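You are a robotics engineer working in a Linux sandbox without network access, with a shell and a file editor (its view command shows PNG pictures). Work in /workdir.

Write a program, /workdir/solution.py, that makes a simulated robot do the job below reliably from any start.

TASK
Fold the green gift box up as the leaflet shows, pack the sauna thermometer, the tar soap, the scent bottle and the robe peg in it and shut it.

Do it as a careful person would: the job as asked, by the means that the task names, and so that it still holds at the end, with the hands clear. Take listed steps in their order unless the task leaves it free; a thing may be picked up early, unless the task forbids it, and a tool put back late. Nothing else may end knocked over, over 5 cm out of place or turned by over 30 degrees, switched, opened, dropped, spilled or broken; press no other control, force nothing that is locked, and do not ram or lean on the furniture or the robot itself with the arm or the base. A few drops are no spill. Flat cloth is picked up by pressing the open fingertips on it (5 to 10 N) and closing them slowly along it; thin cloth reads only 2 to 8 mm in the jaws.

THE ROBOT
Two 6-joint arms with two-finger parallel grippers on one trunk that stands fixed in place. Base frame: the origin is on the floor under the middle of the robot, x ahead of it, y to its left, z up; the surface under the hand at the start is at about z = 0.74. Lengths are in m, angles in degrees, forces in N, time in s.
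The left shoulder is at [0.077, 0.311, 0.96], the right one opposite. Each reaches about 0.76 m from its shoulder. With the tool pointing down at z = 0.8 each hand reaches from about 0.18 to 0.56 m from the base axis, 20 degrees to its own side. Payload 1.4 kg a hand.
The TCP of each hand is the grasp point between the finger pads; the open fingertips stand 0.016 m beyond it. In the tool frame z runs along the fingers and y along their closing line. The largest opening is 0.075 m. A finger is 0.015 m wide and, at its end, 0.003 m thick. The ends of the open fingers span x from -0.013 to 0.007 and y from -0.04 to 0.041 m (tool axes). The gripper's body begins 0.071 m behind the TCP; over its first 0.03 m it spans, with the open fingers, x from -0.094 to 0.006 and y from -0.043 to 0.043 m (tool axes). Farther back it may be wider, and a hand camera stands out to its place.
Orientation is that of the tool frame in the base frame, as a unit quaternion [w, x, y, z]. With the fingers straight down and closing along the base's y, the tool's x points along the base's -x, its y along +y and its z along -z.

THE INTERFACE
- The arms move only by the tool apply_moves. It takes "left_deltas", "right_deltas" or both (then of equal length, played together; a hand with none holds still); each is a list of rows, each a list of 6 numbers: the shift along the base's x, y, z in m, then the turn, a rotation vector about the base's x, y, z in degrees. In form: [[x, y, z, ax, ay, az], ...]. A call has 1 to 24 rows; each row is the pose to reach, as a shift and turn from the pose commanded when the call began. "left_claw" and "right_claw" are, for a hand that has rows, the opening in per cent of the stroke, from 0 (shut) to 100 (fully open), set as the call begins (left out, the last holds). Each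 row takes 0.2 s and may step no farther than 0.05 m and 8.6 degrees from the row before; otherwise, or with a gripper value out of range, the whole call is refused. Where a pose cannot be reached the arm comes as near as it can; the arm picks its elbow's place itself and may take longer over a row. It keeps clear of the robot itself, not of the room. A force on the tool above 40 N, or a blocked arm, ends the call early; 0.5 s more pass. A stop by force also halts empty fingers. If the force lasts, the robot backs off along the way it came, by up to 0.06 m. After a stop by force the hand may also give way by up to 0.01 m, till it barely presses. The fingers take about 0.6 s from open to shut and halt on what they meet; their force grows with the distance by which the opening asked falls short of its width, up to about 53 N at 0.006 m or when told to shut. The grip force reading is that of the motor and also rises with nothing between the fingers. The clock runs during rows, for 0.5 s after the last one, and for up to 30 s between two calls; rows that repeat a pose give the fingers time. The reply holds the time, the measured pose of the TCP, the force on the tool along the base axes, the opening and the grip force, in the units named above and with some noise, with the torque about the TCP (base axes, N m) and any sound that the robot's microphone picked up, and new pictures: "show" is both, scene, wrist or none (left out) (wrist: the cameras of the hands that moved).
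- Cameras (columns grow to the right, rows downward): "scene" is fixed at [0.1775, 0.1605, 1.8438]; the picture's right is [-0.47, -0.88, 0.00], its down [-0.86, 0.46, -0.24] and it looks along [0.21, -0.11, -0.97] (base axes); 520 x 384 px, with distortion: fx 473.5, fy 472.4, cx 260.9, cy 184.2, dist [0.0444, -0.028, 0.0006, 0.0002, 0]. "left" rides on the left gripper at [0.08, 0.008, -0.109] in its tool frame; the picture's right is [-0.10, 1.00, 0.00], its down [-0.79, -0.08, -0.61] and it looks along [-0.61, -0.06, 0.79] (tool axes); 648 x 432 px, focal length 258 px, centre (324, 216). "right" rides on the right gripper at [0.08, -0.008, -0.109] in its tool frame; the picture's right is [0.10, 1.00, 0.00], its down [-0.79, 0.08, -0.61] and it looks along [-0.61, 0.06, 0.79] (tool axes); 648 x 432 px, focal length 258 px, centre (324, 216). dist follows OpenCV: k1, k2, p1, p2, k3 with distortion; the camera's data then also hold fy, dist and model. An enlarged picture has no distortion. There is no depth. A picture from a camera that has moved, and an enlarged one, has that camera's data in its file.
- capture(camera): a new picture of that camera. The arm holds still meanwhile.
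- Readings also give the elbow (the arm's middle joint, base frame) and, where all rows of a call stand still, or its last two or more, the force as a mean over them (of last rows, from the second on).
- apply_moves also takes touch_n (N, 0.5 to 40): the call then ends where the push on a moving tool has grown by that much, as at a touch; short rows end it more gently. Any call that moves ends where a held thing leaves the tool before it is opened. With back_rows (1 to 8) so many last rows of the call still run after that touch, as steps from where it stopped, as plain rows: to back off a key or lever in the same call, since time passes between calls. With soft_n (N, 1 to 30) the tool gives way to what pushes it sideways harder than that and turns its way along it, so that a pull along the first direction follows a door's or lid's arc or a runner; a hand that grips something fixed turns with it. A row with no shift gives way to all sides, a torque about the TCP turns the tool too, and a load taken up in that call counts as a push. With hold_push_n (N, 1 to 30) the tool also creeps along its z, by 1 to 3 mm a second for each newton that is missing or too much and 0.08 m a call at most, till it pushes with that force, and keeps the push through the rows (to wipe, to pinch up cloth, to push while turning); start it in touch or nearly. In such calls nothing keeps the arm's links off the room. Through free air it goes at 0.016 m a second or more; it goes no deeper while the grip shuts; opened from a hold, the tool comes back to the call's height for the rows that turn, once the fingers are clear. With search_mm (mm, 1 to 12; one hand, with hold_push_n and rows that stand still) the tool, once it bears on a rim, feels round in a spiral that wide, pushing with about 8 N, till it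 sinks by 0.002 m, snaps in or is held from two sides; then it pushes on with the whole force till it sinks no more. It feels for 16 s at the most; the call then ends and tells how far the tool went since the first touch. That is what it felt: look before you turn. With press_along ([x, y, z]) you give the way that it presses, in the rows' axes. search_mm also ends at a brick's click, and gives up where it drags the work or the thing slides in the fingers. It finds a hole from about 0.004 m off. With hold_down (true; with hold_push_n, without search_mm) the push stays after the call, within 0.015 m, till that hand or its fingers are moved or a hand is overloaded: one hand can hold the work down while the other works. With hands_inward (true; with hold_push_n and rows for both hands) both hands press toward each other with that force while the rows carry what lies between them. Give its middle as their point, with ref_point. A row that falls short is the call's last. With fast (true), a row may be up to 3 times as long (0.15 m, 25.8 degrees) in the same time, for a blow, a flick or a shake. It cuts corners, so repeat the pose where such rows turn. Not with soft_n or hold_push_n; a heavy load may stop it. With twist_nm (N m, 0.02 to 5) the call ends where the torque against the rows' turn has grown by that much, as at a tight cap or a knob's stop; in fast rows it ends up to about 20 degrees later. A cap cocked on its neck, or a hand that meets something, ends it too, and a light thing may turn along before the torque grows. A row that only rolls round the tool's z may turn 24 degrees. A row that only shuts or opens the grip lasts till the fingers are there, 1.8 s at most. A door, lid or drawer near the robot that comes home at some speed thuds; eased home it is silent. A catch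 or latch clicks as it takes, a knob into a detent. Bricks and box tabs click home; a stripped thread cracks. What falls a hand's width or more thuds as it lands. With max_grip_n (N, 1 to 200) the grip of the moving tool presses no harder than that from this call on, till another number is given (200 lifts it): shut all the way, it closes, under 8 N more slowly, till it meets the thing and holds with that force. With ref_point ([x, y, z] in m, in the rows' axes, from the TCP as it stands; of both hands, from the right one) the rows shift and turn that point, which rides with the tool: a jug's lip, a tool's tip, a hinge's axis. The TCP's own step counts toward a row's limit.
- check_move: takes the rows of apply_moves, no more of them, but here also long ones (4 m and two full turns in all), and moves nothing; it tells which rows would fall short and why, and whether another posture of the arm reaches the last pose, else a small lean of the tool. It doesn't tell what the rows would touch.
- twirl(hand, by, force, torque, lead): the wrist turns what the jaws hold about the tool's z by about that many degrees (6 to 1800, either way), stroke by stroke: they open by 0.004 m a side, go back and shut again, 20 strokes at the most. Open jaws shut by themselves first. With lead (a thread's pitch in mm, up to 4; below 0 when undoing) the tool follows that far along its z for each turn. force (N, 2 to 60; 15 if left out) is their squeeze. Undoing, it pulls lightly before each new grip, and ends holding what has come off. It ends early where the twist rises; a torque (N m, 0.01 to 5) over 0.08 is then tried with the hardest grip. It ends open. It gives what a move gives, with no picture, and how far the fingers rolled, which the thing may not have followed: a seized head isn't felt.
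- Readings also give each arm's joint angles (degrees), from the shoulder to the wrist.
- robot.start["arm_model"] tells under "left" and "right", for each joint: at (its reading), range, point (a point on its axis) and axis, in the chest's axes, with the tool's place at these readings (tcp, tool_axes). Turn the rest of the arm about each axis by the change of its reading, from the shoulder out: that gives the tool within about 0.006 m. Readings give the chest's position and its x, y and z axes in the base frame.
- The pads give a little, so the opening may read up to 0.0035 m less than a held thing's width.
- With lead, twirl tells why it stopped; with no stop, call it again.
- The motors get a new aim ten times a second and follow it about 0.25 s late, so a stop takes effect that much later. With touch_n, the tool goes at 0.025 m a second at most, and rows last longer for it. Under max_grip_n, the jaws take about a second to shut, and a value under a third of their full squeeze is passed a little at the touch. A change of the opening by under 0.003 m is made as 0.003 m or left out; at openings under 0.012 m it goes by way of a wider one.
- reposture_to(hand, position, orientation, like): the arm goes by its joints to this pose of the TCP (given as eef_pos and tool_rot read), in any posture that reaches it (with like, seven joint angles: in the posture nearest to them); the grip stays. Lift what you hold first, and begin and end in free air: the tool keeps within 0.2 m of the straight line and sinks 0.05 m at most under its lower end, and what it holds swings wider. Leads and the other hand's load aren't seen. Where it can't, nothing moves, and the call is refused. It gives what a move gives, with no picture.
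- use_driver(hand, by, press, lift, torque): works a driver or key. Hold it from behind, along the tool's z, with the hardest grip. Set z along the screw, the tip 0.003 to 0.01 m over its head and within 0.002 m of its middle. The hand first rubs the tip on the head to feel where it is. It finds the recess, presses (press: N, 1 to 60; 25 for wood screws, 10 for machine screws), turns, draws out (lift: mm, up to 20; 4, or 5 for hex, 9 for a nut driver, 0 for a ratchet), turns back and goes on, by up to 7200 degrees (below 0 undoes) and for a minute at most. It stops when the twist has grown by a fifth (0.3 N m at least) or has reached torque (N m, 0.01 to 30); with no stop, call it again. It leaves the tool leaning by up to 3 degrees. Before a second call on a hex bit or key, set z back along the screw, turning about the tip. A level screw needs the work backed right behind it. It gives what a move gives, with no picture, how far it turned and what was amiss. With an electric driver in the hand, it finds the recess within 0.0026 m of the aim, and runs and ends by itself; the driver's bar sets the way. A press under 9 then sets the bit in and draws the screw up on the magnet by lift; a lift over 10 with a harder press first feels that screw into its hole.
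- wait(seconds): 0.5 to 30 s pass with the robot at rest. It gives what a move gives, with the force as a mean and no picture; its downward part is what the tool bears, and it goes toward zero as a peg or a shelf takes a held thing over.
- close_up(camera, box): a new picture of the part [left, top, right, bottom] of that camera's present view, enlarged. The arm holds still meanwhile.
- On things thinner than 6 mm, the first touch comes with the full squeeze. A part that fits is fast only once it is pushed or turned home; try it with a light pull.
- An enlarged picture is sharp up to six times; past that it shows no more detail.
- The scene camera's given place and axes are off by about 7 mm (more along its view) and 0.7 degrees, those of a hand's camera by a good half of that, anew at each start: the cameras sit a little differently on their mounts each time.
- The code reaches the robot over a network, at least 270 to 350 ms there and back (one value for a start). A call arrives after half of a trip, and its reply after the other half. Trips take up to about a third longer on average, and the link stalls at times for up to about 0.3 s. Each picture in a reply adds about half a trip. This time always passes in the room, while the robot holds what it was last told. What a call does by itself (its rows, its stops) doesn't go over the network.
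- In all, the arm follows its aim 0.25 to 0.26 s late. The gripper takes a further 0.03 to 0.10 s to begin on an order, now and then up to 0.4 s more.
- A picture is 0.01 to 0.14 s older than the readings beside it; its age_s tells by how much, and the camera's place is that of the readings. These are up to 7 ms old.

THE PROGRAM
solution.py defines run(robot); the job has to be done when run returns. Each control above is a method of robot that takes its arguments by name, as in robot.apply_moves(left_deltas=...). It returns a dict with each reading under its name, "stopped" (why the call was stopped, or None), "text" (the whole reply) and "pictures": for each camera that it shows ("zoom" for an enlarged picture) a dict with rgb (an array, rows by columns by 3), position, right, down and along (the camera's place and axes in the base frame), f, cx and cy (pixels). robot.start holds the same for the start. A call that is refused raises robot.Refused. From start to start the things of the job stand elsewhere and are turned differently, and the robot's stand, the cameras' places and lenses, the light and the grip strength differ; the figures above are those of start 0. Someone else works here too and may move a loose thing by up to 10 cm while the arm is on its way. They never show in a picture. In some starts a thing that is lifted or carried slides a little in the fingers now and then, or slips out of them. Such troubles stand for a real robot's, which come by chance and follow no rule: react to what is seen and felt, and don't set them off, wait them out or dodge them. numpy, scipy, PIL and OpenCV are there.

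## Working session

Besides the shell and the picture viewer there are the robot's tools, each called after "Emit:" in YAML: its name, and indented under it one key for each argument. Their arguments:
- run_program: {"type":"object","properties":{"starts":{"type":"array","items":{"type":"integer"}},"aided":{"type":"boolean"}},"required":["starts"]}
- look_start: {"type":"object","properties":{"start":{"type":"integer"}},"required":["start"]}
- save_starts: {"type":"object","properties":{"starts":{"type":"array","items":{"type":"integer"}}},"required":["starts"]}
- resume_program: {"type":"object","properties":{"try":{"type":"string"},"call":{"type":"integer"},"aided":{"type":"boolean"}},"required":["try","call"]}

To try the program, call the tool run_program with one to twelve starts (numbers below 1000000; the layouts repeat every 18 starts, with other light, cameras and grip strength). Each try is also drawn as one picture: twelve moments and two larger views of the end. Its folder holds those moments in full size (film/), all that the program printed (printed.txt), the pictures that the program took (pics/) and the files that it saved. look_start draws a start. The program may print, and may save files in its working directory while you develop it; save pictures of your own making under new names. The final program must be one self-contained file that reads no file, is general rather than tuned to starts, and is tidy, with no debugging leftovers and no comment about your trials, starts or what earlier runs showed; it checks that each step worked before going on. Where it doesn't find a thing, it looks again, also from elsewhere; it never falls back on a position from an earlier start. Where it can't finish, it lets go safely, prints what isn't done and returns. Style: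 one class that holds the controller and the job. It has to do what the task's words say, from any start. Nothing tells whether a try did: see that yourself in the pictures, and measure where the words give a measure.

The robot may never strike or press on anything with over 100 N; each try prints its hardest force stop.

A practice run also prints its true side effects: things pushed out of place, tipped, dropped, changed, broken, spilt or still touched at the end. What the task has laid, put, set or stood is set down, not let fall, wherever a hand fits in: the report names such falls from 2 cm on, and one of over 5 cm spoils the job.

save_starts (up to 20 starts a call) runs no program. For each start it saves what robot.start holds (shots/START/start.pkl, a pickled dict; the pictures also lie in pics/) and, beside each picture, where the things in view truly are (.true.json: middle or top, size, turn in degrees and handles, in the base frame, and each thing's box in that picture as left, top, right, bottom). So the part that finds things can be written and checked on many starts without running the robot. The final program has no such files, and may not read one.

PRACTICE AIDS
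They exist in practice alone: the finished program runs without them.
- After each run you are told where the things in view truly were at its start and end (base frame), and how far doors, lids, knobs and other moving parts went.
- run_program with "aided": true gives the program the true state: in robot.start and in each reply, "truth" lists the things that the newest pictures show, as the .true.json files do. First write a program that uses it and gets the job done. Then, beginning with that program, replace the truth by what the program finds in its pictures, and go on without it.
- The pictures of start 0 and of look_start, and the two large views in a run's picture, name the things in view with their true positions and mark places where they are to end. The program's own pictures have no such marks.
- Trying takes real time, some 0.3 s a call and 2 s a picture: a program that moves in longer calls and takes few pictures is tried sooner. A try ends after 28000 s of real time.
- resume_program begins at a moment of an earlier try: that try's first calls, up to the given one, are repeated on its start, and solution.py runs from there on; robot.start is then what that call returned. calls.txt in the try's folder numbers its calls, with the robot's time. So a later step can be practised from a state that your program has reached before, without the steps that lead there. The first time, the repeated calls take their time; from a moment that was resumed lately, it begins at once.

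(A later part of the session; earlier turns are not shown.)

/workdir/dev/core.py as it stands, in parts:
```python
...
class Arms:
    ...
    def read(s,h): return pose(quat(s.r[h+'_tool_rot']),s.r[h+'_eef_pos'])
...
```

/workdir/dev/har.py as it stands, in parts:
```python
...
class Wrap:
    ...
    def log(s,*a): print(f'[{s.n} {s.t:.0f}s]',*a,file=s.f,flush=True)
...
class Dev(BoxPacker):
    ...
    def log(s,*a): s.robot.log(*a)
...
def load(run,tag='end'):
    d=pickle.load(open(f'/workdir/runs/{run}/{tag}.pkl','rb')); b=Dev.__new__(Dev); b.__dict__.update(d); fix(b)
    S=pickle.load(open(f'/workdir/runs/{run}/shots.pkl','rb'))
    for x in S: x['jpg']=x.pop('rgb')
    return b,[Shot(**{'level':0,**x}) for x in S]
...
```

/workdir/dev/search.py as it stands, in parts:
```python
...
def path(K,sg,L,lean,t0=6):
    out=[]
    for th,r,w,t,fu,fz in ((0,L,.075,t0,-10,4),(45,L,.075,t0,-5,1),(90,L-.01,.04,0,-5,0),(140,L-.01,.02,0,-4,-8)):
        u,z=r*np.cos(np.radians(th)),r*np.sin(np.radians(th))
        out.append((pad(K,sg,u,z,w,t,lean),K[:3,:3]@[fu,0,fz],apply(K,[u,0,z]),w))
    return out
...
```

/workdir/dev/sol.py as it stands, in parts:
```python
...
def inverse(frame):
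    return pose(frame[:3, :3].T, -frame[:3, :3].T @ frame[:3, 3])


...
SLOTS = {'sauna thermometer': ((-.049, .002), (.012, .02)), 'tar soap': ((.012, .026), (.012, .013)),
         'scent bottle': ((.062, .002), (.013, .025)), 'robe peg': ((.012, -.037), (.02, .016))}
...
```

Emit:
run_program:
  starts: [387,388,389,390,391,392,393,394,395,397]

```text
start 387: the program ran to its end; ended at 1291 s after 563 calls; force stops 0; side effects: none; picture: runs/145_start387/film.png
truly, at the start (base frame, m): green gift box middle [0.319, -0.081, 0.741], turned -179.0 degrees; sauna thermometer middle [0.419, 0.393, 0.752], turned -154.0 degrees; green gift box inside top [0.319, -0.083, 0.743], turned -179.0 degrees; tar soap middle [0.307, 0.306, 0.752], turned -5.0 degrees; scent bottle middle [0.532, -0.308, 0.752], turned -69.0 degrees; robe peg middle [0.352, -0.49, 0.755], turned -126.0 degrees; green gift box wall top middle [0.316, 0.052, 0.741], turned to -0.0 degrees (shut 90.0, open 0.0); green gift box inner wall middle [0.315, 0.079, 0.741], turned to 0.0 degrees (shut 90.0, open 0.0); green gift box front wall middle [0.317, 0.025, 0.741], turned to -0.0 degrees (shut 90.0, open 0.0); green gift box right front ear middle [0.191, 0.023, 0.741], turned to -0.0 degrees (shut 90.0, open 0.0); green gift box back wall middle [0.322, -0.187, 0.741], turned to -0.0 degrees (shut 90.0, open 0.0); green gift box right back ear middle [0.197, -0.19, 0.741], turned to 0.0 degrees (shut 90.0, open 0.0); green gift box lid middle [0.325, -0.287, 0.741], turned to 0.0 degrees (shut 90.0, open 0.0); green gift box right side middle [0.194, -0.084, 0.741], turned to 0.0 degrees (shut 90.0, open 0.0); green gift box right lid wing middle [0.209, -0.293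, 0.741], turned to 0.0 degrees (shut 90.0, open 0.0); green gift box left front ear middle [0.442, 0.029, 0.741], turned to -0.0 degrees (shut 90.0, open 0.0)
truly, at the end (base frame, m): green gift box middle [0.343, 0.003, 0.741], turned -179.0 degrees; green gift box inside top [0.343, 0.002, 0.743], turned -179.0 degrees; green gift box wall top middle [0.342, 0.082, 0.79], turned to 88.9 degrees (shut 90.0, open 0.0); green gift box front wall middle [0.342, 0.085, 0.766], turned to 89.5 degrees (shut 90.0, open 0.0); green gift box back wall middle [0.344, -0.079, 0.766], turned to 87.5 degrees (shut 90.0, open 0.0); green gift box inner wall middle [0.342, 0.078, 0.766], turned to 91.6 degrees (shut 90.0, open 0.0); green gift box lid flap middle [0.342, 0.074, 0.765], turned to 83.8 degrees (shut 90.0, open 0.0); green gift box lid middle [0.343, -0.004, 0.787], turned to 94.4 degrees (shut 90.0, open 0.0)
truly, parts that move: green gift box wall top turns from 90 (shut) to 0 (open) degrees: -0 at the start, -0.3 to 98.1 on the way, 88.9 at the end; green gift box inner wall turns from 90 (shut) to 0 (open) degrees: 0 at the start, -0.2 to 110.9 on the way, 91.6 at the end; green gift box front wall turns from 90 (shut) to 0 (open) degrees: -0 at the start, -0.9 to 90.6 on the way, 89.5 at the end; green gift box right front ear turns from 90 (shut) to 0 (open) degrees: -0 at the start, -77.4 to 161.2 on the way, 89.6 at the end; green gift box back wall turns from 90 (shut) to 0 (open) degrees: -0 at the start, -1.5 to 90.5 on the way, 87.5 at the end; green gift box right back ear turns from 90 (shut) to 0 (open) degrees: 0 at the start, -77.3 to 160.4 on the way, 89.4 at the end; green gift box lid turns from 90 (shut) to 0 (open) degrees: 0 at the start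, -0.4 to 94.9 on the way, 94.4 at the end; green gift box right side turns from 90 (shut) to 0 (open) degrees: 0 at the start, 0 to 160.6 on the way, 89.3 at the end

start 388: the program ran to its end; ended at 1366 s after 567 calls; force stops 0; side effects: none; picture: runs/145_start388/film.png
truly, at the start (base frame, m): green gift box middle [0.371, -0.048, 0.741], turned -178.0 degrees; sauna thermometer middle [0.454, 0.31, 0.752], turned 174.0 degrees; green gift box inside top [0.371, -0.05, 0.743], turned -178.0 degrees; tar soap middle [0.556, 0.216, 0.752], turned -146.0 degrees; scent bottle middle [0.398, -0.431, 0.752], turned -150.0 degrees; robe peg middle [0.629, -0.374, 0.755], turned -124.0 degrees; green gift box lid middle [0.378, -0.254, 0.741], turned to 0.0 degrees (shut 90.0, open 0.0); green gift box back wall middle [0.375, -0.154, 0.741], turned to -0.0 degrees (shut 90.0, open 0.0); green gift box right lid wing middle [0.263, -0.262, 0.741], turned to 0.0 degrees (shut 90.0, open 0.0); green gift box right back ear middle [0.249, -0.158, 0.741], turned to 0.0 degrees (shut 90.0, open 0.0); green gift box lid flap middle [0.382, -0.35, 0.741], turned to 0.0 degrees (shut 90.0, open 0.0); green gift box left lid wing middle [0.494, -0.253, 0.741], turned to 0.0 degrees (shut 90.0, open 0.0); green gift box left back ear middle [0.5, -0.148, 0.741], turned to 0.0 degrees (shut 90.0, open 0.0); green gift box right side middle [0.245, -0.053, 0.741], turned to 0.0 degrees (shut 90.0, open 0.0); green gift box left side middle [0.496, -0.043, 0.741], turned to 0.0 degrees (shut 90.0, open 0.0); green gift box front wall middle [0.367, 0.058, 0.741], turned to -0.0 degrees (shut 90.0, open 0.0)
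truly, at the end (base frame, m): green gift box middle [0.357, 0.008, 0.741], turned -179.0 degrees; green gift box wall top middle [0.355, 0.087, 0.79], turned to 88.8 degrees (shut 90.0, open 0.0); green gift box front wall middle [0.355, 0.09, 0.766], turned to 89.5 degrees (shut 90.0, open 0.0); green gift box back wall middle [0.358, -0.074, 0.766], turned to 87.5 degrees (shut 90.0, open 0.0); green gift box inner wall middle [0.355, 0.083, 0.766], turned to 91.7 degrees (shut 90.0, open 0.0); green gift box lid flap middle [0.356, 0.079, 0.765], turned to 83.7 degrees (shut 90.0, open 0.0); green gift box left back ear middle [0.432, -0.069, 0.765], turned to 89.5 degrees (shut 90.0, open 0.0); green gift box lid middle [0.357, 0.001, 0.787], turned to 94.4 degrees (shut 90.0, open 0.0)
truly, parts that move: green gift box lid turns from 90 (shut) to 0 (open) degrees: 0 at the start, -0.5 to 94.9 on the way, 94.4 at the end; green gift box back wall turns from 90 (shut) to 0 (open) degrees: -0 at the start, -1.4 to 90.6 on the way, 87.5 at the end; green gift box right lid wing turns from 90 (shut) to 0 (open) degrees: 0 at the start, 0 to 169.2 on the way, 97.1 at the end; green gift box right back ear turns from 90 (shut) to 0 (open) degrees: 0 at the start, -77.9 to 164 on the way, 89.5 at the end; green gift box lid flap turns from 90 (shut) to 0 (open) degrees: 0 at the start, 0 to 122.2 on the way, 83.7 at the end; green gift box left lid wing turns from 90 (shut) to 0 (open) degrees: 0 at the start, 0 to 171.3 on the way, 98.9 at the end; green gift box left back ear turns from 90 (shut) to 0 (open) degrees: 0 at the start, -74.8 to 157 on the way, 89.5 at the end; green gift box right side turns from 90 (shut) to 0 (open) degrees: 0 at the start, 0 to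 160.7 on the way, 90.5 at the end

start 389: the program ran to its end; ended at 1309 s after 553 calls; force stops 0; side effects: none; picture: runs/145_start389/film.png
truly, at the start (base frame, m): green gift box middle [0.365, -0.073, 0.741], turned 163.0 degrees; sauna thermometer middle [0.505, 0.329, 0.752], turned 37.0 degrees; green gift box inside top [0.364, -0.075, 0.743], turned 163.0 degrees; tar soap middle [0.295, 0.256, 0.752], turned -58.0 degrees; scent bottle middle [0.448, -0.431, 0.752], turned -119.0 degrees; robe peg middle [0.493, -0.339, 0.755], turned 128.0 degrees; green gift box right front ear middle [0.275, 0.066, 0.741], turned to -0.0 degrees (shut 90.0, open 0.0); green gift box back wall middle [0.334, -0.174, 0.741], turned to -0.0 degrees (shut 90.0, open 0.0); green gift box left back ear middle [0.455, -0.209, 0.741], turned to 0.0 degrees (shut 90.0, open 0.0); green gift box wall top middle [0.403, 0.055, 0.741], turned to -0.0 degrees (shut 90.0, open 0.0); green gift box front wall middle [0.395, 0.029, 0.741], turned to -0.0 degrees (shut 90.0, open 0.0); green gift box inner wall middle [0.41, 0.081, 0.741], turned to -0.0 degrees (shut 90.0, open 0.0); green gift box lid middle [0.306, -0.271, 0.741], turned to 0.0 degrees (shut 90.0, open 0.0); green gift box left lid wing middle [0.416, -0.306, 0.741], turned to 0.0 degrees (shut 90.0, open 0.0); green gift box right side middle [0.244, -0.037, 0.741], turned to 0.0 degrees (shut 90.0, open 0.0); green gift box left side middle [0.485, -0.109, 0.741], turned to 0.0 degrees (shut 90.0, open 0.0)
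truly, at the end (base frame, m): green gift box middle [0.345, 0.009, 0.741], turned -178.0 degrees; green gift box inside top [0.345, 0.007, 0.743], turned -178.0 degrees; green gift box wall top middle [0.342, 0.088, 0.79], turned to 88.5 degrees (shut 90.0, open 0.0); green gift box front wall middle [0.342, 0.091, 0.766], turned to 89.5 degrees (shut 90.0, open 0.0); green gift box back wall middle [0.348, -0.073, 0.766], turned to 87.5 degrees (shut 90.0, open 0.0); green gift box inner wall middle [0.342, 0.084, 0.766], turned to 92.1 degrees (shut 90.0, open 0.0); green gift box lid flap middle [0.342, 0.08, 0.765], turned to 83.8 degrees (shut 90.0, open 0.0); green gift box left front ear middle [0.414, 0.09, 0.765], turned to 89.6 degrees (shut 90.0, open 0.0); green gift box lid middle [0.345, 0.002, 0.787], turned to 94.3 degrees (shut 90.0, open 0.0)
truly, parts that move: green gift box right front ear turns from 90 (shut) to 0 (open) degrees: -0 at the start, -78 to 162 on the way, 89.6 at the end; green gift box back wall turns from 90 (shut) to 0 (open) degrees: -0 at the start, -1.4 to 90.5 on the way, 87.5 at the end; green gift box left back ear turns from 90 (shut) to 0 (open) degrees: 0 at the start, -76.4 to 154.2 on the way, 89.5 at the end; green gift box wall top turns from 90 (shut) to 0 (open) degrees: -0 at the start, -0.3 to 98 on the way, 88.5 at the end; green gift box front wall turns from 90 (shut) to 0 (open) degrees: -0 at the start, -1.4 to 90.6 on the way, 89.5 at the end; green gift box inner wall turns from 90 (shut) to 0 (open) degrees: -0 at the start, -0.2 to 113.5 on the way, 92.1 at the end; green gift box lid turns from 90 (shut) to 0 (open) degrees: 0 at the start, -0.4 to 94.9 on the way, 94.3 at the end; green gift box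 left lid wing turns from 90 (shut) to 0 (open) degrees: 0 at the start, 0 to 164.8 on the way, 94.4 at the end

start 390: the program ran to its end; ended at 1311 s after 540 calls; force stops 0; side effects: none; picture: runs/145_start390/film.png
truly, at the start (base frame, m): green gift box middle [0.404, 0.191, 0.741], turned -172.0 degrees; sauna thermometer middle [0.599, 0.398, 0.752], turned 109.0 degrees; green gift box inside top [0.404, 0.189, 0.743], turned -172.0 degrees; tar soap middle [0.409, 0.433, 0.752], turned -102.0 degrees; scent bottle middle [0.44, -0.223, 0.752], turned 104.0 degrees; robe peg middle [0.558, -0.327, 0.755], turned 171.0 degrees; green gift box right lid wing middle [0.318, -0.033, 0.741], turned to 0.0 degrees (shut 90.0, open 0.0); green gift box right front ear middle [0.265, 0.28, 0.741], turned to -0.0 degrees (shut 90.0, open 0.0); green gift box right back ear middle [0.294, 0.069, 0.741], turned to 0.0 degrees (shut 90.0, open 0.0); green gift box right side middle [0.28, 0.174, 0.741], turned to 0.0 degrees (shut 90.0, open 0.0); green gift box front wall middle [0.39, 0.295, 0.741], turned to -0.0 degrees (shut 90.0, open 0.0); green gift box wall top middle [0.386, 0.323, 0.741], turned to -0.0 degrees (shut 90.0, open 0.0); green gift box lid middle [0.432, -0.014, 0.741], turned to 0.0 degrees (shut 90.0, open 0.0); green gift box inner wall middle [0.383, 0.349, 0.741], turned to -0.0 degrees (shut 90.0, open 0.0); green gift box lid flap middle [0.445, -0.109, 0.741], turned to 0.0 degrees (shut 90.0, open 0.0); green gift box back wall middle [0.419, 0.086, 0.741], turned to -0.0 degrees (shut 90.0, open 0.0)
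truly, at the end (base frame, m): green gift box middle [0.37, 0.001, 0.741], turned 180.0 degrees; green gift box wall top middle [0.37, 0.08, 0.79], turned to 88.4 degrees (shut 90.0, open 0.0); green gift box front wall middle [0.37, 0.083, 0.766], turned to 89.5 degrees (shut 90.0, open 0.0); green gift box back wall middle [0.37, -0.081, 0.766], turned to 87.5 degrees (shut 90.0, open 0.0); green gift box inner wall middle [0.37, 0.077, 0.766], turned to 92.1 degrees (shut 90.0, open 0.0); green gift box lid flap middle [0.37, 0.072, 0.765], turned to 84.0 degrees (shut 90.0, open 0.0); green gift box left back ear middle [0.444, -0.077, 0.766], turned to 89.4 degrees (shut 90.0, open 0.0); green gift box lid middle [0.37, -0.006, 0.787], turned to 94.1 degrees (shut 90.0, open 0.0)
truly, parts that move: green gift box right lid wing turns from 90 (shut) to 0 (open) degrees: 0 at the start, 0 to 166.3 on the way, 95.5 at the end; green gift box right front ear turns from 90 (shut) to 0 (open) degrees: -0 at the start, -74.6 to 163.8 on the way, 89.6 at the end; green gift box right back ear turns from 90 (shut) to 0 (open) degrees: 0 at the start, -74.6 to 161.5 on the way, 89.5 at the end; green gift box right side turns from 90 (shut) to 0 (open) degrees: 0 at the start, 0 to 159.7 on the way, 91.3 at the end; green gift box front wall turns from 90 (shut) to 0 (open) degrees: -0 at the start, -1 to 90.6 on the way, 89.5 at the end; green gift box wall top turns from 90 (shut) to 0 (open) degrees: -0 at the start, -0.2 to 97.4 on the way, 88.4 at the end; green gift box lid turns from 90 (shut) to 0 (open) degrees: 0 at the start, -0.3 to 94.9 on the way, 94.1 at the end; green gift box inner wall turns from 90 (shut) to 0 (open) degrees: -0 at the start, -0.6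 to 110.6 on the way, 92.1 at the end

start 391: the program ran to its end; ended at 1374 s after 577 calls; force stops 0; side effects: none; picture: runs/145_start391/film.png
truly, at the start (base frame, m): green gift box middle [0.316, -0.011, 0.741], turned 172.0 degrees; sauna thermometer middle [0.388, 0.331, 0.752], turned 103.0 degrees; green gift box inside top [0.316, -0.013, 0.743], turned 172.0 degrees; tar soap middle [0.252, 0.268, 0.752], turned -169.0 degrees; scent bottle middle [0.36, -0.403, 0.752], turned -164.0 degrees; robe peg middle [0.615, -0.389, 0.755], turned 8.0 degrees; green gift box right front ear middle [0.208, 0.113, 0.741], turned to -0.0 degrees (shut 90.0, open 0.0); green gift box front wall middle [0.332, 0.093, 0.741], turned to -0.0 degrees (shut 90.0, open 0.0); green gift box wall top middle [0.335, 0.12, 0.741], turned to -0.0 degrees (shut 90.0, open 0.0); green gift box right side middle [0.192, 0.006, 0.741], turned to 0.0 degrees (shut 90.0, open 0.0); green gift box inner wall middle [0.339, 0.147, 0.741], turned to -0.0 degrees (shut 90.0, open 0.0); green gift box back wall middle [0.301, -0.116, 0.741], turned to -0.0 degrees (shut 90.0, open 0.0); green gift box lid middle [0.287, -0.216, 0.741], turned to 0.0 degrees (shut 90.0, open 0.0); green gift box left back ear middle [0.426, -0.134, 0.741], turned to 0.0 degrees (shut 90.0, open 0.0); green gift box right back ear middle [0.177, -0.098, 0.741], turned to 0.0 degrees (shut 90.0, open 0.0); green gift box left lid wing middle [0.401, -0.235, 0.741], turned to 0.0 degrees (shut 90.0, open 0.0)
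truly, at the end (base frame, m): green gift box middle [0.348, 0.0, 0.741], turned -180.0 degrees; green gift box inside top [0.348, -0.001, 0.743], turned -180.0 degrees; green gift box wall top middle [0.348, 0.079, 0.789], turned to 93.7 degrees (shut 90.0, open 0.0); green gift box back wall middle [0.348, -0.082, 0.766], turned to 87.6 degrees (shut 90.0, open 0.0); green gift box front wall middle [0.348, 0.082, 0.766], turned to 89.4 degrees (shut 90.0, open 0.0); green gift box inner wall middle [0.348, 0.075, 0.765], turned to 85.5 degrees (shut 90.0, open 0.0); green gift box lid flap middle [0.348, 0.07, 0.763], turned to 84.8 degrees (shut 90.0, open 0.0); green gift box lid middle [0.348, -0.007, 0.786], turned to 94.9 degrees (shut 90.0, open 0.0); gift tag pack middle [0.705, 0.48, 0.76], turned -81.0 degrees
truly, parts that move: green gift box right front ear turns from 90 (shut) to 0 (open) degrees: -0 at the start, -78 to 161 on the way, 89.6 at the end; green gift box front wall turns from 90 (shut) to 0 (open) degrees: -0 at the start, -1 to 90.7 on the way, 89.4 at the end; green gift box wall top turns from 90 (shut) to 0 (open) degrees: -0 at the start, -0.3 to 97.8 on the way, 93.7 at the end; green gift box right side turns from 90 (shut) to 0 (open) degrees: 0 at the start, 0 to 160.7 on the way, 91.5 at the end; green gift box inner wall turns from 90 (shut) to 0 (open) degrees: -0 at the start, -0.2 to 109.8 on the way, 85.5 at the end; green gift box back wall turns from 90 (shut) to 0 (open) degrees: -0 at the start, -1.5 to 90.5 on the way, 87.6 at the end; green gift box lid turns from 90 (shut) to 0 (open) degrees: 0 at the start, -0.5 to 94.9 on the way, 94.9 at the end; green gift box left back ear turns from 90 (shut) to 0 (open)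 degrees: 0 at the start, -74.7 to 159.6 on the way, 89.5 at the end

start 392: the program ran to its end; ended at 1393 s after 584 calls; force stops 0; side effects: none; picture: runs/145_start392/film.png
truly, at the start (base frame, m): green gift box middle [0.365, -0.029, 0.741], turned -174.0 degrees; sauna thermometer middle [0.694, 0.162, 0.752], turned 120.0 degrees; green gift box inside top [0.365, -0.031, 0.743], turned -174.0 degrees; tar soap middle [0.257, 0.306, 0.752], turned -16.0 degrees; scent bottle middle [0.486, -0.429, 0.752], turned 154.0 degrees; robe peg middle [0.285, -0.439, 0.755], turned 101.0 degrees; green gift box right front ear middle [0.229, 0.064, 0.742], turned to 0.0 degrees (shut 90.0, open 0.0); green gift box right lid wing middle [0.272, -0.25, 0.741], turned to 0.0 degrees (shut 90.0, open 0.0); green gift box lid middle [0.386, -0.234, 0.742], turned to -0.0 degrees (shut 90.0, open 0.0); green gift box front wall middle [0.354, 0.076, 0.742], turned to 0.0 degrees (shut 90.0, open 0.0); green gift box wall top middle [0.351, 0.103, 0.742], turned to 0.0 degrees (shut 90.0, open 0.0); green gift box right side middle [0.24, -0.042, 0.741], turned to 0.0 degrees (shut 90.0, open 0.0); green gift box right back ear middle [0.251, -0.147, 0.741], turned to 0.0 degrees (shut 90.0, open 0.0); green gift box inner wall middle [0.348, 0.13, 0.742], turned to 0.0 degrees (shut 90.0, open 0.0); green gift box back wall middle [0.376, -0.134, 0.741], turned to 0.0 degrees (shut 90.0, open 0.0); green gift box lid flap middle [0.396, -0.33, 0.742], turned to 0.0 degrees (shut 90.0, open 0.0)
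truly, at the end (base frame, m): green gift box middle [0.349, -0.002, 0.741], turned -180.0 degrees; green gift box inside top [0.349, -0.003, 0.743], turned -180.0 degrees; green gift box wall top middle [0.349, 0.077, 0.789], turned to 94.3 degrees (shut 90.0, open 0.0); green gift box back wall middle [0.35, -0.084, 0.766], turned to 87.5 degrees (shut 90.0, open 0.0); green gift box front wall middle [0.349, 0.08, 0.766], turned to 89.4 degrees (shut 90.0, open 0.0); green gift box inner wall middle [0.349, 0.073, 0.765], turned to 84.9 degrees (shut 90.0, open 0.0); green gift box lid flap middle [0.349, 0.069, 0.764], turned to 85.0 degrees (shut 90.0, open 0.0); green gift box lid middle [0.349, -0.009, 0.787], turned to 94.6 degrees (shut 90.0, open 0.0)
truly, parts that move: green gift box right front ear turns from 90 (shut) to 0 (open) degrees: 0 at the start, -77.7 to 160.1 on the way, 89.6 at the end; green gift box right lid wing turns from 90 (shut) to 0 (open) degrees: 0 at the start, 0 to 167.4 on the way, 96.3 at the end; green gift box lid turns from 90 (shut) to 0 (open) degrees: -0 at the start, -0.3 to 94.9 on the way, 94.6 at the end; green gift box front wall turns from 90 (shut) to 0 (open) degrees: 0 at the start, -1.3 to 90.6 on the way, 89.4 at the end; green gift box wall top turns from 90 (shut) to 0 (open) degrees: 0 at the start, -0.3 to 97.9 on the way, 94.3 at the end; green gift box right side turns from 90 (shut) to 0 (open) degrees: 0 at the start, 0 to 160.6 on the way, 91.5 at the end; green gift box right back ear turns from 90 (shut) to 0 (open) degrees: 0 at the start, -77.6 to 163.2 on the way, 89.5 at the end; green gift box inner wall turns from 90 (shut) to 0 (open) degrees: 0 at the start, -0.5 to 109.6 on the way, 84.9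 at the end

start 393: the program ran to its end; ended at 1438 s after 589 calls; force stops 0; side effects: none; picture: runs/145_start393/film.png
truly, at the start (base frame, m): green gift box middle [0.414, 0.114, 0.741], turned 165.0 degrees; sauna thermometer middle [0.652, 0.414, 0.752], turned 158.0 degrees; green gift box inside top [0.413, 0.112, 0.743], turned 165.0 degrees; tar soap middle [0.616, 0.229, 0.752], turned 102.0 degrees; scent bottle middle [0.526, -0.253, 0.752], turned 172.0 degrees; robe peg middle [0.484, -0.328, 0.755], turned 115.0 degrees; green gift box lid middle [0.36, -0.085, 0.741], turned to 0.0 degrees (shut 90.0, open 0.0); green gift box lid flap middle [0.335, -0.178, 0.741], turned to 0.0 degrees (shut 90.0, open 0.0); green gift box right lid wing middle [0.248, -0.058, 0.741], turned to 0.0 degrees (shut 90.0, open 0.0); green gift box back wall middle [0.386, 0.012, 0.741], turned to -0.0 degrees (shut 90.0, open 0.0); green gift box left lid wing middle [0.471, -0.118, 0.741], turned to 0.0 degrees (shut 90.0, open 0.0); green gift box right back ear middle [0.265, 0.045, 0.741], turned to 0.0 degrees (shut 90.0, open 0.0); green gift box left back ear middle [0.508, -0.02, 0.741], turned to 0.0 degrees (shut 90.0, open 0.0); green gift box right side middle [0.293, 0.146, 0.741], turned to 0.0 degrees (shut 90.0, open 0.0); green gift box left side middle [0.535, 0.081, 0.741], turned to 0.0 degrees (shut 90.0, open 0.0); green gift box right front ear middle [0.321, 0.25, 0.741], turned to -0.0 degrees (shut 90.0, open 0.0)
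truly, at the end (base frame, m): green gift box middle [0.358, 0.012, 0.741], turned -179.0 degrees; green gift box inside top [0.358, 0.01, 0.743], turned -179.0 degrees; green gift box wall top middle [0.356, 0.09, 0.79], turned to 88.7 degrees (shut 90.0, open 0.0); green gift box front wall middle [0.356, 0.093, 0.766], turned to 89.5 degrees (shut 90.0, open 0.0); green gift box inner wall middle [0.356, 0.087, 0.766], turned to 91.8 degrees (shut 90.0, open 0.0); green gift box back wall middle [0.36, -0.071, 0.766], turned to 87.5 degrees (shut 90.0, open 0.0); green gift box lid flap middle [0.356, 0.082, 0.765], turned to 83.7 degrees (shut 90.0, open 0.0); green gift box left back ear middle [0.434, -0.065, 0.765], turned to 89.5 degrees (shut 90.0, open 0.0)
truly, parts that move: green gift box lid turns from 90 (shut) to 0 (open) degrees: 0 at the start, -0.3 to 94.9 on the way, 94.5 at the end; green gift box lid flap turns from 90 (shut) to 0 (open) degrees: 0 at the start, 0 to 120.3 on the way, 83.7 at the end; green gift box right lid wing turns from 90 (shut) to 0 (open) degrees: 0 at the start, 0 to 161.4 on the way, 92.8 at the end; green gift box back wall turns from 90 (shut) to 0 (open) degrees: -0 at the start, -1.5 to 90.6 on the way, 87.5 at the end; green gift box left lid wing turns from 90 (shut) to 0 (open) degrees: 0 at the start, 0 to 167.4 on the way, 96.5 at the end; green gift box right back ear turns from 90 (shut) to 0 (open) degrees: 0 at the start, -76.3 to 162.6 on the way, 89.5 at the end; green gift box left back ear turns from 90 (shut) to 0 (open) degrees: 0 at the start, -74.4 to 158.4 on the way, 89.5 at the end; green gift box right side turns from 90 (shut) to 0 (open) degrees: 0 at the start, 0 to 160.2 on the way, 91.4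 at the end

start 394: the program ran to its end; ended at 1295 s after 553 calls; force stops 0; side effects: none; picture: runs/145_start394/film.png
truly, at the start (base frame, m): green gift box middle [0.424, -0.039, 0.741], turned 161.0 degrees; sauna thermometer middle [0.564, 0.272, 0.752], turned 8.0 degrees; green gift box inside top [0.424, -0.041, 0.743], turned 161.0 degrees; tar soap middle [0.442, 0.314, 0.752], turned -45.0 degrees; scent bottle middle [0.527, -0.314, 0.752], turned -89.0 degrees; robe peg middle [0.3, -0.457, 0.755], turned -117.0 degrees; green gift box right front ear middle [0.339, 0.103, 0.741], turned to -0.0 degrees (shut 90.0, open 0.0); green gift box right side middle [0.305, 0.001, 0.741], turned to 0.0 degrees (shut 90.0, open 0.0); green gift box front wall middle [0.458, 0.061, 0.741], turned to -0.0 degrees (shut 90.0, open 0.0); green gift box wall top middle [0.466, 0.087, 0.741], turned to -0.0 degrees (shut 90.0, open 0.0); green gift box inner wall middle [0.475, 0.113, 0.741], turned to -0.0 degrees (shut 90.0, open 0.0); green gift box right back ear middle [0.272, -0.099, 0.741], turned to 0.0 degrees (shut 90.0, open 0.0); green gift box lid flap middle [0.328, -0.326, 0.741], turned to 0.0 degrees (shut 90.0, open 0.0); green gift box back wall middle [0.39, -0.139, 0.741], turned to -0.0 degrees (shut 90.0, open 0.0); green gift box left front ear middle [0.577, 0.023, 0.741], turned to -0.0 degrees (shut 90.0, open 0.0); green gift box left side middle [0.543, -0.079, 0.741], turned to 0.0 degrees (shut 90.0, open 0.0)
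truly, at the end (base frame, m): green gift box middle [0.365, 0.004, 0.741], turned -179.0 degrees; green gift box inside top [0.365, 0.002, 0.743], turned -179.0 degrees; green gift box wall top middle [0.364, 0.082, 0.79], turned to 88.4 degrees (shut 90.0, open 0.0); green gift box front wall middle [0.364, 0.085, 0.766], turned to 89.5 degrees (shut 90.0, open 0.0); green gift box back wall middle [0.367, -0.079, 0.766], turned to 87.5 degrees (shut 90.0, open 0.0); green gift box inner wall middle [0.364, 0.079, 0.766], turned to 92.1 degrees (shut 90.0, open 0.0); green gift box lid flap middle [0.364, 0.074, 0.764], turned to 83.6 degrees (shut 90.0, open 0.0); green gift box lid middle [0.365, -0.003, 0.787], turned to 94.5 degrees (shut 90.0, open 0.0)
truly, parts that move: green gift box right front ear turns from 90 (shut) to 0 (open) degrees: -0 at the start, -76.1 to 161 on the way, 89.6 at the end; green gift box right side turns from 90 (shut) to 0 (open) degrees: 0 at the start, 0 to 160.2 on the way, 90.7 at the end; green gift box front wall turns from 90 (shut) to 0 (open) degrees: -0 at the start, -1.1 to 90.6 on the way, 89.5 at the end; green gift box wall top turns from 90 (shut) to 0 (open) degrees: -0 at the start, -0.3 to 96.1 on the way, 88.4 at the end; green gift box inner wall turns from 90 (shut) to 0 (open) degrees: -0 at the start, -0.8 to 112.5 on the way, 92.1 at the end; green gift box right back ear turns from 90 (shut) to 0 (open) degrees: 0 at the start, -76.1 to 161.6 on the way, 89.5 at the end; green gift box lid flap turns from 90 (shut) to 0 (open) degrees: 0 at the start, 0 to 120.3 on the way, 83.6 at the end; green gift box back wall turns from 90 (shut) to 0 (open) degrees: -0 at the start, -1.5 to 90.5 on the way, 87.5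 at the end

start 395: the program ran to its end; ended at 1451 s after 605 calls; force stops 0; side effects: none; picture: runs/145_start395/film.png
truly, at the start (base frame, m): green gift box middle [0.257, 0.26, 0.741], turned -121.0 degrees; sauna thermometer middle [0.057, 0.525, 0.752], turned 85.0 degrees; green gift box inside top [0.258, 0.259, 0.743], turned -121.0 degrees; tar soap middle [0.196, 0.553, 0.752], turned -100.0 degrees; scent bottle middle [0.358, -0.057, 0.752], turned 43.0 degrees; robe peg middle [0.501, -0.034, 0.755], turned 138.0 degrees; green gift box left side middle [0.321, 0.368, 0.741], turned to 0.0 degrees (shut 90.0, open 0.0); green gift box right back ear middle [0.283, 0.099, 0.741], turned to 0.0 degrees (shut 90.0, open 0.0); green gift box left front ear middle [0.229, 0.423, 0.741], turned to -0.0 degrees (shut 90.0, open 0.0); green gift box right lid wing middle [0.378, 0.054, 0.741], turned to 0.0 degrees (shut 90.0, open 0.0); green gift box left back ear middle [0.411, 0.314, 0.741], turned to 0.0 degrees (shut 90.0, open 0.0); green gift box front wall middle [0.166, 0.314, 0.741], turned to -0.0 degrees (shut 90.0, open 0.0); green gift box back wall middle [0.348, 0.206, 0.741], turned to -0.0 degrees (shut 90.0, open 0.0); green gift box right side middle [0.193, 0.152, 0.741], turned to 0.0 degrees (shut 90.0, open 0.0); leaflet middle [0.483, 0.5, 0.873], turned -47.0 degrees; green gift box inner wall middle [0.119, 0.342, 0.741], turned to -0.0 degrees (shut 90.0, open 0.0)
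truly, at the end (base frame, m): green gift box middle [0.342, -0.004, 0.741], turned 179.0 degrees; leaflet middle [0.483, 0.5, 0.873], turned -47.0 degrees; green gift box wall top middle [0.343, 0.075, 0.79], turned to 90.0 degrees (shut 90.0, open 0.0); green gift box back wall middle [0.341, -0.087, 0.766], turned to 87.5 degrees (shut 90.0, open 0.0); green gift box front wall middle [0.343, 0.078, 0.766], turned to 89.5 degrees (shut 90.0, open 0.0); green gift box inner wall middle [0.343, 0.071, 0.766], turned to 90.5 degrees (shut 90.0, open 0.0); green gift box lid flap middle [0.343, 0.067, 0.765], turned to 83.8 degrees (shut 90.0, open 0.0); green gift box left back ear middle [0.415, -0.083, 0.765], turned to 89.5 degrees (shut 90.0, open 0.0); green gift box left front ear middle [0.415, 0.073, 0.765], turned to 89.6 degrees (shut 90.0, open 0.0); green gift box lid middle [0.342, -0.011, 0.787], turned to 94.4 degrees (shut 90.0, open 0.0)
truly, parts that move: green gift box left side turns from 90 (shut) to 0 (open) degrees: 0 at the start, 0 to 159.9 on the way, 91.4 at the end; green gift box right back ear turns from 90 (shut) to 0 (open) degrees: 0 at the start, -78.3 to 162 on the way, 89.5 at the end; green gift box left front ear turns from 90 (shut) to 0 (open) degrees: -0 at the start, -75.2 to 164.7 on the way, 89.6 at the end; green gift box right lid wing turns from 90 (shut) to 0 (open) degrees: 0 at the start, 0 to 172 on the way, 98.6 at the end; green gift box left back ear turns from 90 (shut) to 0 (open) degrees: 0 at the start, -75.1 to 161.7 on the way, 89.5 at the end; green gift box front wall turns from 90 (shut) to 0 (open) degrees: -0 at the start, -1.7 to 90.6 on the way, 89.5 at the end; green gift box back wall turns from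 90 (shut) to 0 (open) degrees: -0 at the start, -1.5 to 90.6 on the way, 87.5 at the end; green gift box right side turns from 90 (shut) to 0 (open) degrees: 0 at the start, 0 to 160.8 on the way, 91.4 at the end

start 397: the program ran to its end; ended at 1368 s after 593 calls; force stops 0; side effects: none; picture: runs/145_start397/film.png
truly, at the start (base frame, m): green gift box middle [0.334, -0.017, 0.741], turned -4.0 degrees; sauna thermometer middle [0.341, 0.368, 0.752], turned 136.0 degrees; green gift box inside top [0.334, -0.016, 0.743], turned -4.0 degrees; tar soap middle [0.502, 0.288, 0.752], turned 4.0 degrees; scent bottle middle [0.358, -0.509, 0.752], turned -128.0 degrees; robe peg middle [0.424, -0.341, 0.755], turned -98.0 degrees; green gift box back wall middle [0.34, 0.088, 0.741], turned to -0.0 degrees (shut 90.0, open 0.0); green gift box inner wall middle [0.324, -0.177, 0.741], turned to 0.0 degrees (shut 90.0, open 0.0); green gift box lid middle [0.346, 0.189, 0.741], turned to 0.0 degrees (shut 90.0, open 0.0); green gift box wall top middle [0.325, -0.15, 0.741], turned to -0.0 degrees (shut 90.0, open 0.0); green gift box left back ear middle [0.215, 0.095, 0.741], turned to 0.0 degrees (shut 90.0, open 0.0); green gift box front wall middle [0.327, -0.123, 0.741], turned to -0.0 degrees (shut 90.0, open 0.0); green gift box left lid wing middle [0.231, 0.199, 0.741], turned to 0.0 degrees (shut 90.0, open 0.0); green gift box right front ear middle [0.452, -0.132, 0.741], turned to -0.0 degrees (shut 90.0, open 0.0); green gift box right back ear middle [0.465, 0.08, 0.741], turned to 0.0 degrees (shut 90.0, open 0.0); green gift box right lid wing middle [0.462, 0.185, 0.741], turned to 0.0 degrees (shut 90.0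, open 0.0)
truly, at the end (base frame, m): green gift box middle [0.348, -0.016, 0.741], turned -3.0 degrees; green gift box inside top [0.348, -0.015, 0.743], turned -3.0 degrees; green gift box wall top middle [0.344, -0.095, 0.79], turned to 88.4 degrees (shut 90.0, open 0.0); green gift box front wall middle [0.344, -0.098, 0.766], turned to 89.5 degrees (shut 90.0, open 0.0); green gift box back wall middle [0.352, 0.066, 0.766], turned to 87.5 degrees (shut 90.0, open 0.0); green gift box inner wall middle [0.344, -0.091, 0.766], turned to 92.1 degrees (shut 90.0, open 0.0); green gift box right back ear middle [0.426, 0.058, 0.765], turned to 89.5 degrees (shut 90.0, open 0.0); green gift box lid middle [0.348, -0.009, 0.787], turned to 94.3 degrees (shut 90.0, open 0.0)
truly, parts that move: green gift box back wall turns from 90 (shut) to 0 (open) degrees: -0 at the start, -1.5 to 90.6 on the way, 87.5 at the end; green gift box inner wall turns from 90 (shut) to 0 (open) degrees: 0 at the start, -0.1 to 109.9 on the way, 92.1 at the end; green gift box lid turns from 90 (shut) to 0 (open) degrees: 0 at the start, -0.3 to 94.9 on the way, 94.3 at the end; green gift box wall top turns from 90 (shut) to 0 (open) degrees: -0 at the start, -0.3 to 97.9 on the way, 88.4 at the end; green gift box left back ear turns from 90 (shut) to 0 (open) degrees: 0 at the start, -76.9 to 162.5 on the way, 89.5 at the end; green gift box front wall turns from 90 (shut) to 0 (open) degrees: -0 at the start, -0.8 to 90.7 on the way, 89.5 at the end; green gift box left lid wing turns from 90 (shut) to 0 (open) degrees: 0 at the start, 0 to 162.8 on the way, 93.1 at the end; green gift box right front ear turns from 90 (shut) to 0 (open) degrees: -0 at the start, -74.7 to 161.7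 on the way, 89.6 at the end
```

```bash
cd /workdir && cp bak/solution_run143.py solution.py; tools/sm 145 | sed 's/s[0-9]*@[0-9]* //g'; tools/st 145; python3 tools/endpics 145
```

```text
== 145_start387 end@563 
== 145_start388 end@567 
== 145_start389 end@553 
== 145_start390 end@540 
== 145_start391 end@577 
== 145_start392 end@584 
== 145_start393 end@589 
== 145_start394 end@553 
== 145_start395 end@605 
== 145_start397 end@593 
[480 1109s] TROUBLE stopped in row 5 (left hand): the held thing left the tool | carry:1409>send:634
median       64   45    3   40   36   43   41   61   36   35   23   10   21   20   19   20   34    4    1
145_387     64   45    3   40   35   43   41   61   48   35   23   10   19   19   19   19   34    4    1 
145_388     62   30    4   32   36   43   41   61   36   35   23   10   20   39   19   37   34    4    1 
145_389     62   45    4   40   36   43   41   61   36   35   23   10   19   20   20   19   34    4    1 
145_390     65   15    3   40   35   43   41   61   36   35   23   10   31   24   19   20   34    4    1 
145_391     69   45    4   40   36   43   41   61   36   35   23   10   19   20   19   37   34    4    1 
145_392     64   15    3   40   36   43   41   61   35   48   23   10   69*  19   19   19   34    4    1 
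145_393     64   55    3   40   35   43   41   61   36   35   33   10   37   19   19   19   34    4    1 
145_394     62   45    3   40   35   43   41   61   36   35   23   10   19   20   22   19   34    4    1 
145_395     64   34    3   66   36   43   41   61   36   48   23   10   41   20   20   20   34    4    1 
145_397     87   45    4   33   36   43   41   61   36   35   23   10   19   38   25   18   34    4    1 
```

View /tmp/m.png

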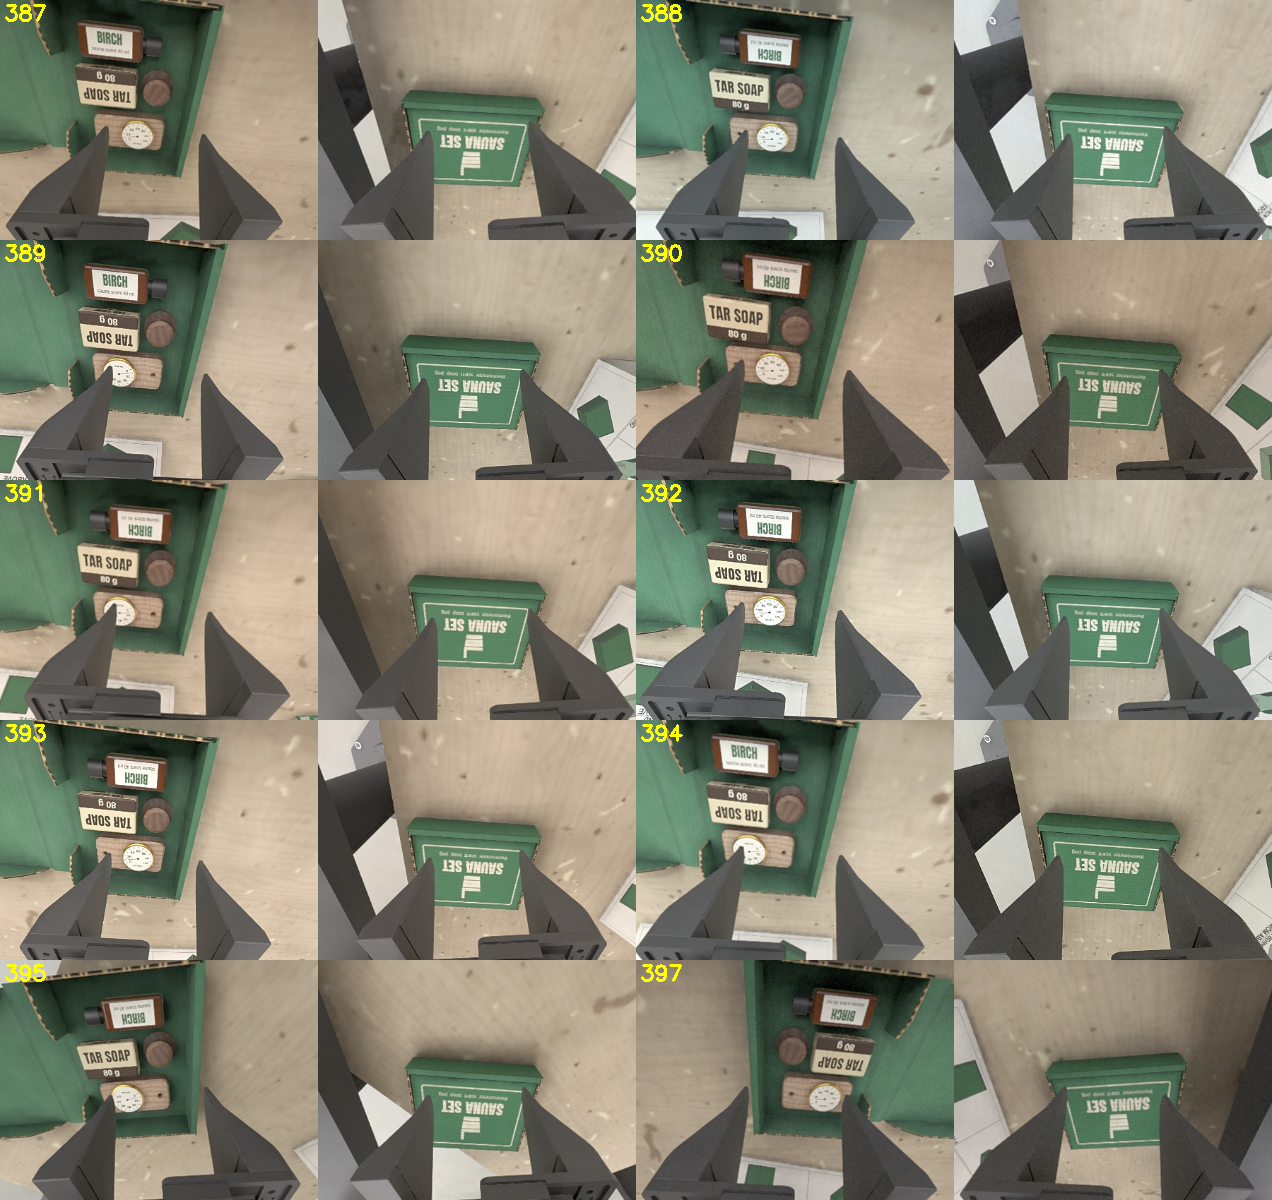

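```bash
cd /workdir; awk '/MARK s11/,/MARK s12/' runs/145_start392/log.txt | grep -v "\] ~" | cut -c1-120 | head -40; for s in 388 391; do echo == $s; awk '/MARK s12/,/MARK s15/' runs/145_start$s/log.txt | grep -v "\] ~" | cut -c8-70 | tr '\n' ';' ; done
```

```text
[419 988s] MARK s11
[422 998s] thing ometer 1 0.90 
[424 1003s] thing ometer 1 0.90 
[426 1007s] thing ometer 1 0.90 
[432 1027s] thing ometer 1 0.87 
[436 1037s] seen 0.353,-0.001,180 
[439 1046s] thing ometer 1 0.90 
[441 1051s] thing ometer 1 0.90 
[447 1071s] thing ometer 1 0.90 
[451 1080s] seen 0.353,-0.001,180 
[453 1086s] thing ometer 1 0.87 
[455 1091s] thing ometer 1 0.86 
[460 1104s] slip 0.78 [-0.6 -2.3  0. ]
[466 1114s] thing ometer 1 0.86 
[469 1122s] seen 0.353,-0.001,180 
[471 1128s] thing ometer 1 0.91 
[473 1132s] thing ometer 1 0.91 
[479 1149s] slip 0.71 [ 0.4 -0.3  0. ]
[485 1159s] thing ometer 1 0.90 
[488 1166s] seen 0.353,-0.001,180 
[488 1166s] MARK s12
== 388
47s] MARK s12;53s] thing r soap 1 0.92 ;57s] thing r soap 1 0.53 ;81s] thing r soap 10 0.91 ;02s] thing r soap 1 0.92 ;07s] thing r soap 1 0.91 ;24s] slip 0.76 [0.5 1.3 0. ];35s] thing r soap 1 0.96 ;42s] seen 0.351,0.001,180 ;42s] MARK s13;48s] thing bottle 1 0.89 ;52s] thing bottle 1 0.88 ;68s] slip 0.76 [ 0.  -2.2  0. ];79s] thing bottle 1 0.96 ;85s] seen 0.350,0.001,180 ;85s] MARK s14;92s] thing be peg 1 0.83 ;96s] thing be peg 1 0.82 ;07s] slip 0.61 [-3.8  0.8  0. ];18s] thing be peg 1 0.85 ;24s] seen 0.350,0.001,180 ;31s] thing be peg 1 0.82 ;35s] thing be peg 1 0.78 ;50s] slip 0.67 [-4.  -1.2  0. ];61s] thing be peg 1 0.90 ;66s] seen 0.350,0.001,180 ;66s] MARK s15;== 391
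06s] MARK s12;14s] thing r soap 1 0.92 ;19s] thing r soap 1 0.92 ;36s] slip 0.74 [0.5 0.8 0. ];47s] thing r soap 1 0.97 ;53s] seen 0.351,-0.001,180 ;53s] MARK s13;60s] thing bottle 1 0.90 ;64s] thing bottle 1 0.89 ;80s] slip 0.8 [ 0.3 -0.5  0. ];90s] thing bottle 1 0.97 ;96s] seen 0.351,-0.001,180 ;96s] MARK s14;02s] thing be peg 1 0.88 ;06s] thing be peg 1 0.84 ;16s] slip 0.67 [-6.7  0.8  0. ];27s] thing be peg 1 0.87 ;33s] seen 0.351,-0.001,180 ;40s] thing be peg 1 0.85 ;44s] thing be peg 1 0.81 ;58s] slip 0.65 [-2.5 -1.5  0. ];69s] thing be peg 1 0.93 ;74s] seen 0.351,-0.001,180 ;74s] MARK s15;
```

```bash
cd /workdir && OMP_NUM_THREADS=1 timeout 500 python3 - <<'E'
import sys,glob,re; sys.path.insert(0,'dev')
from har import *
rows=[]
for d in sorted(glob.glob('runs/13[45]_*')+glob.glob('runs/14[45]_*')):
    t=open(d+'/log.txt').read()
    if 'MARK s15' not in t: continue
    seg=t[t.index('MARK s14'):t.index('MARK s15')]
    m=re.findall(r'slip ([\d.]+) \[\s*(\S+)\s+(\S+)',seg)
    b=pickle.load(open(d+'/s15.pkl','rb'))
    e=((inverse(b['box'])@b['things']['robe peg'])[:2,3]-SLOTS['robe peg'][0])*1000
    rows.append((d[-3:],len(m),*[float(x) for x in m[-1]],*e.round(1),[float(x) for x in m[0]] if len(m)>1 else ''))
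for r in sorted(rows,key=lambda r:r[3]): print(*r,end=' | ')
print(SLOTS)
E
```

```text
388 2 0.67 -4.0 -1.2 2.4 1.5 [0.61, -3.8, 0.8] | 361 1 0.67 -3.7 -1.2 2.3 0.6  | 366 1 0.71 -3.6 -0.8 -1.8 1.8  | 353 1 0.65 -2.9 0.3 -1.1 2.1  | 394 1 0.65 -2.9 -0.4 4.0 3.8  | 391 2 0.65 -2.5 -1.5 0.5 2.1 [0.67, -6.7, 0.8] | 346 1 0.67 -2.4 0.3 -1.7 1.4  | 358 1 0.66 -2.4 0.4 3.3 -0.6  | 360 1 0.71 -2.1 -0.4 -0.4 1.4  | 386 1 0.67 -2.1 -1.1 -0.1 3.5  | 381 1 0.59 -2.0 -0.4 1.6 1.9  | 397 1 0.72 -2.0 -0.4 4.2 -0.2  | 348 1 0.66 -1.7 -0.9 -0.3 1.4  | 349 1 0.67 -1.6 -1.3 0.8 4.4  | 392 1 0.64 -1.6 -0.0 -0.5 1.7  | 355 2 0.65 -1.5 -1.2 1.5 2.5 [0.65, -6.0, 0.8] | 350 1 0.68 -1.3 -1.2 -1.0 1.9  | 351 1 0.66 -1.3 0.4 3.3 -1.1  | 378 1 0.67 -1.3 -1.2 -0.3 2.5  | 380 1 0.66 -1.3 -0.8 -0.7 2.0  | 390 1 0.7 -1.1 -0.0 -0.9 0.2  | 352 2 0.67 -1.0 -0.5 2.2 -1.0 [0.62, -1.6, -0.4] | 384 1 0.66 -0.9 -0.8 -1.6 1.3  | 347 1 0.63 -0.7 -1.7 -1.6 2.2  | 385 1 0.67 -0.7 -1.1 1.5 4.5  | 354 1 0.66 -0.6 -0.4 -0.6 1.9  | 345 1 0.64 -0.3 -0.8 2.0 0.6  | 382 1 0.68 -0.2 0.0 -0.4 0.2  | 344 1 0.68 0.0 0.0 -0.7 1.7  | 359 1 0.57 0.0 0.0 3.8 2.6  | 377 1 0.54 0.0 0.0 1.6 1.8  | 395 1 0.56 0.0 0.0 3.0 -0.5  | 357 1 0.62 0.1 -1.5 -0.4 2.8  | 379 1 0.7 0.1 -0.3 0.9 -0.2  | 393 1 0.67 0.2 -0.8 0.2 2.1  | 383 1 0.64 0.9 -1.5 -2.4 1.5  | 387 1 0.69 1.1 -0.8 1.5 0.2  | 389 1 0.68 1.6 0.4 -0.6 -0.6  | {'sauna thermometer': ((-0.049, 0.002), (0.012, 0.02)), 'tar soap': ((0.012, 0.026), (0.012, 0.013)), 'scent bottle': ((0.062, 0.002), (0.013, 0.025)), 'robe peg': ((0.012, -0.037), (0.02, 0.016))}
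```

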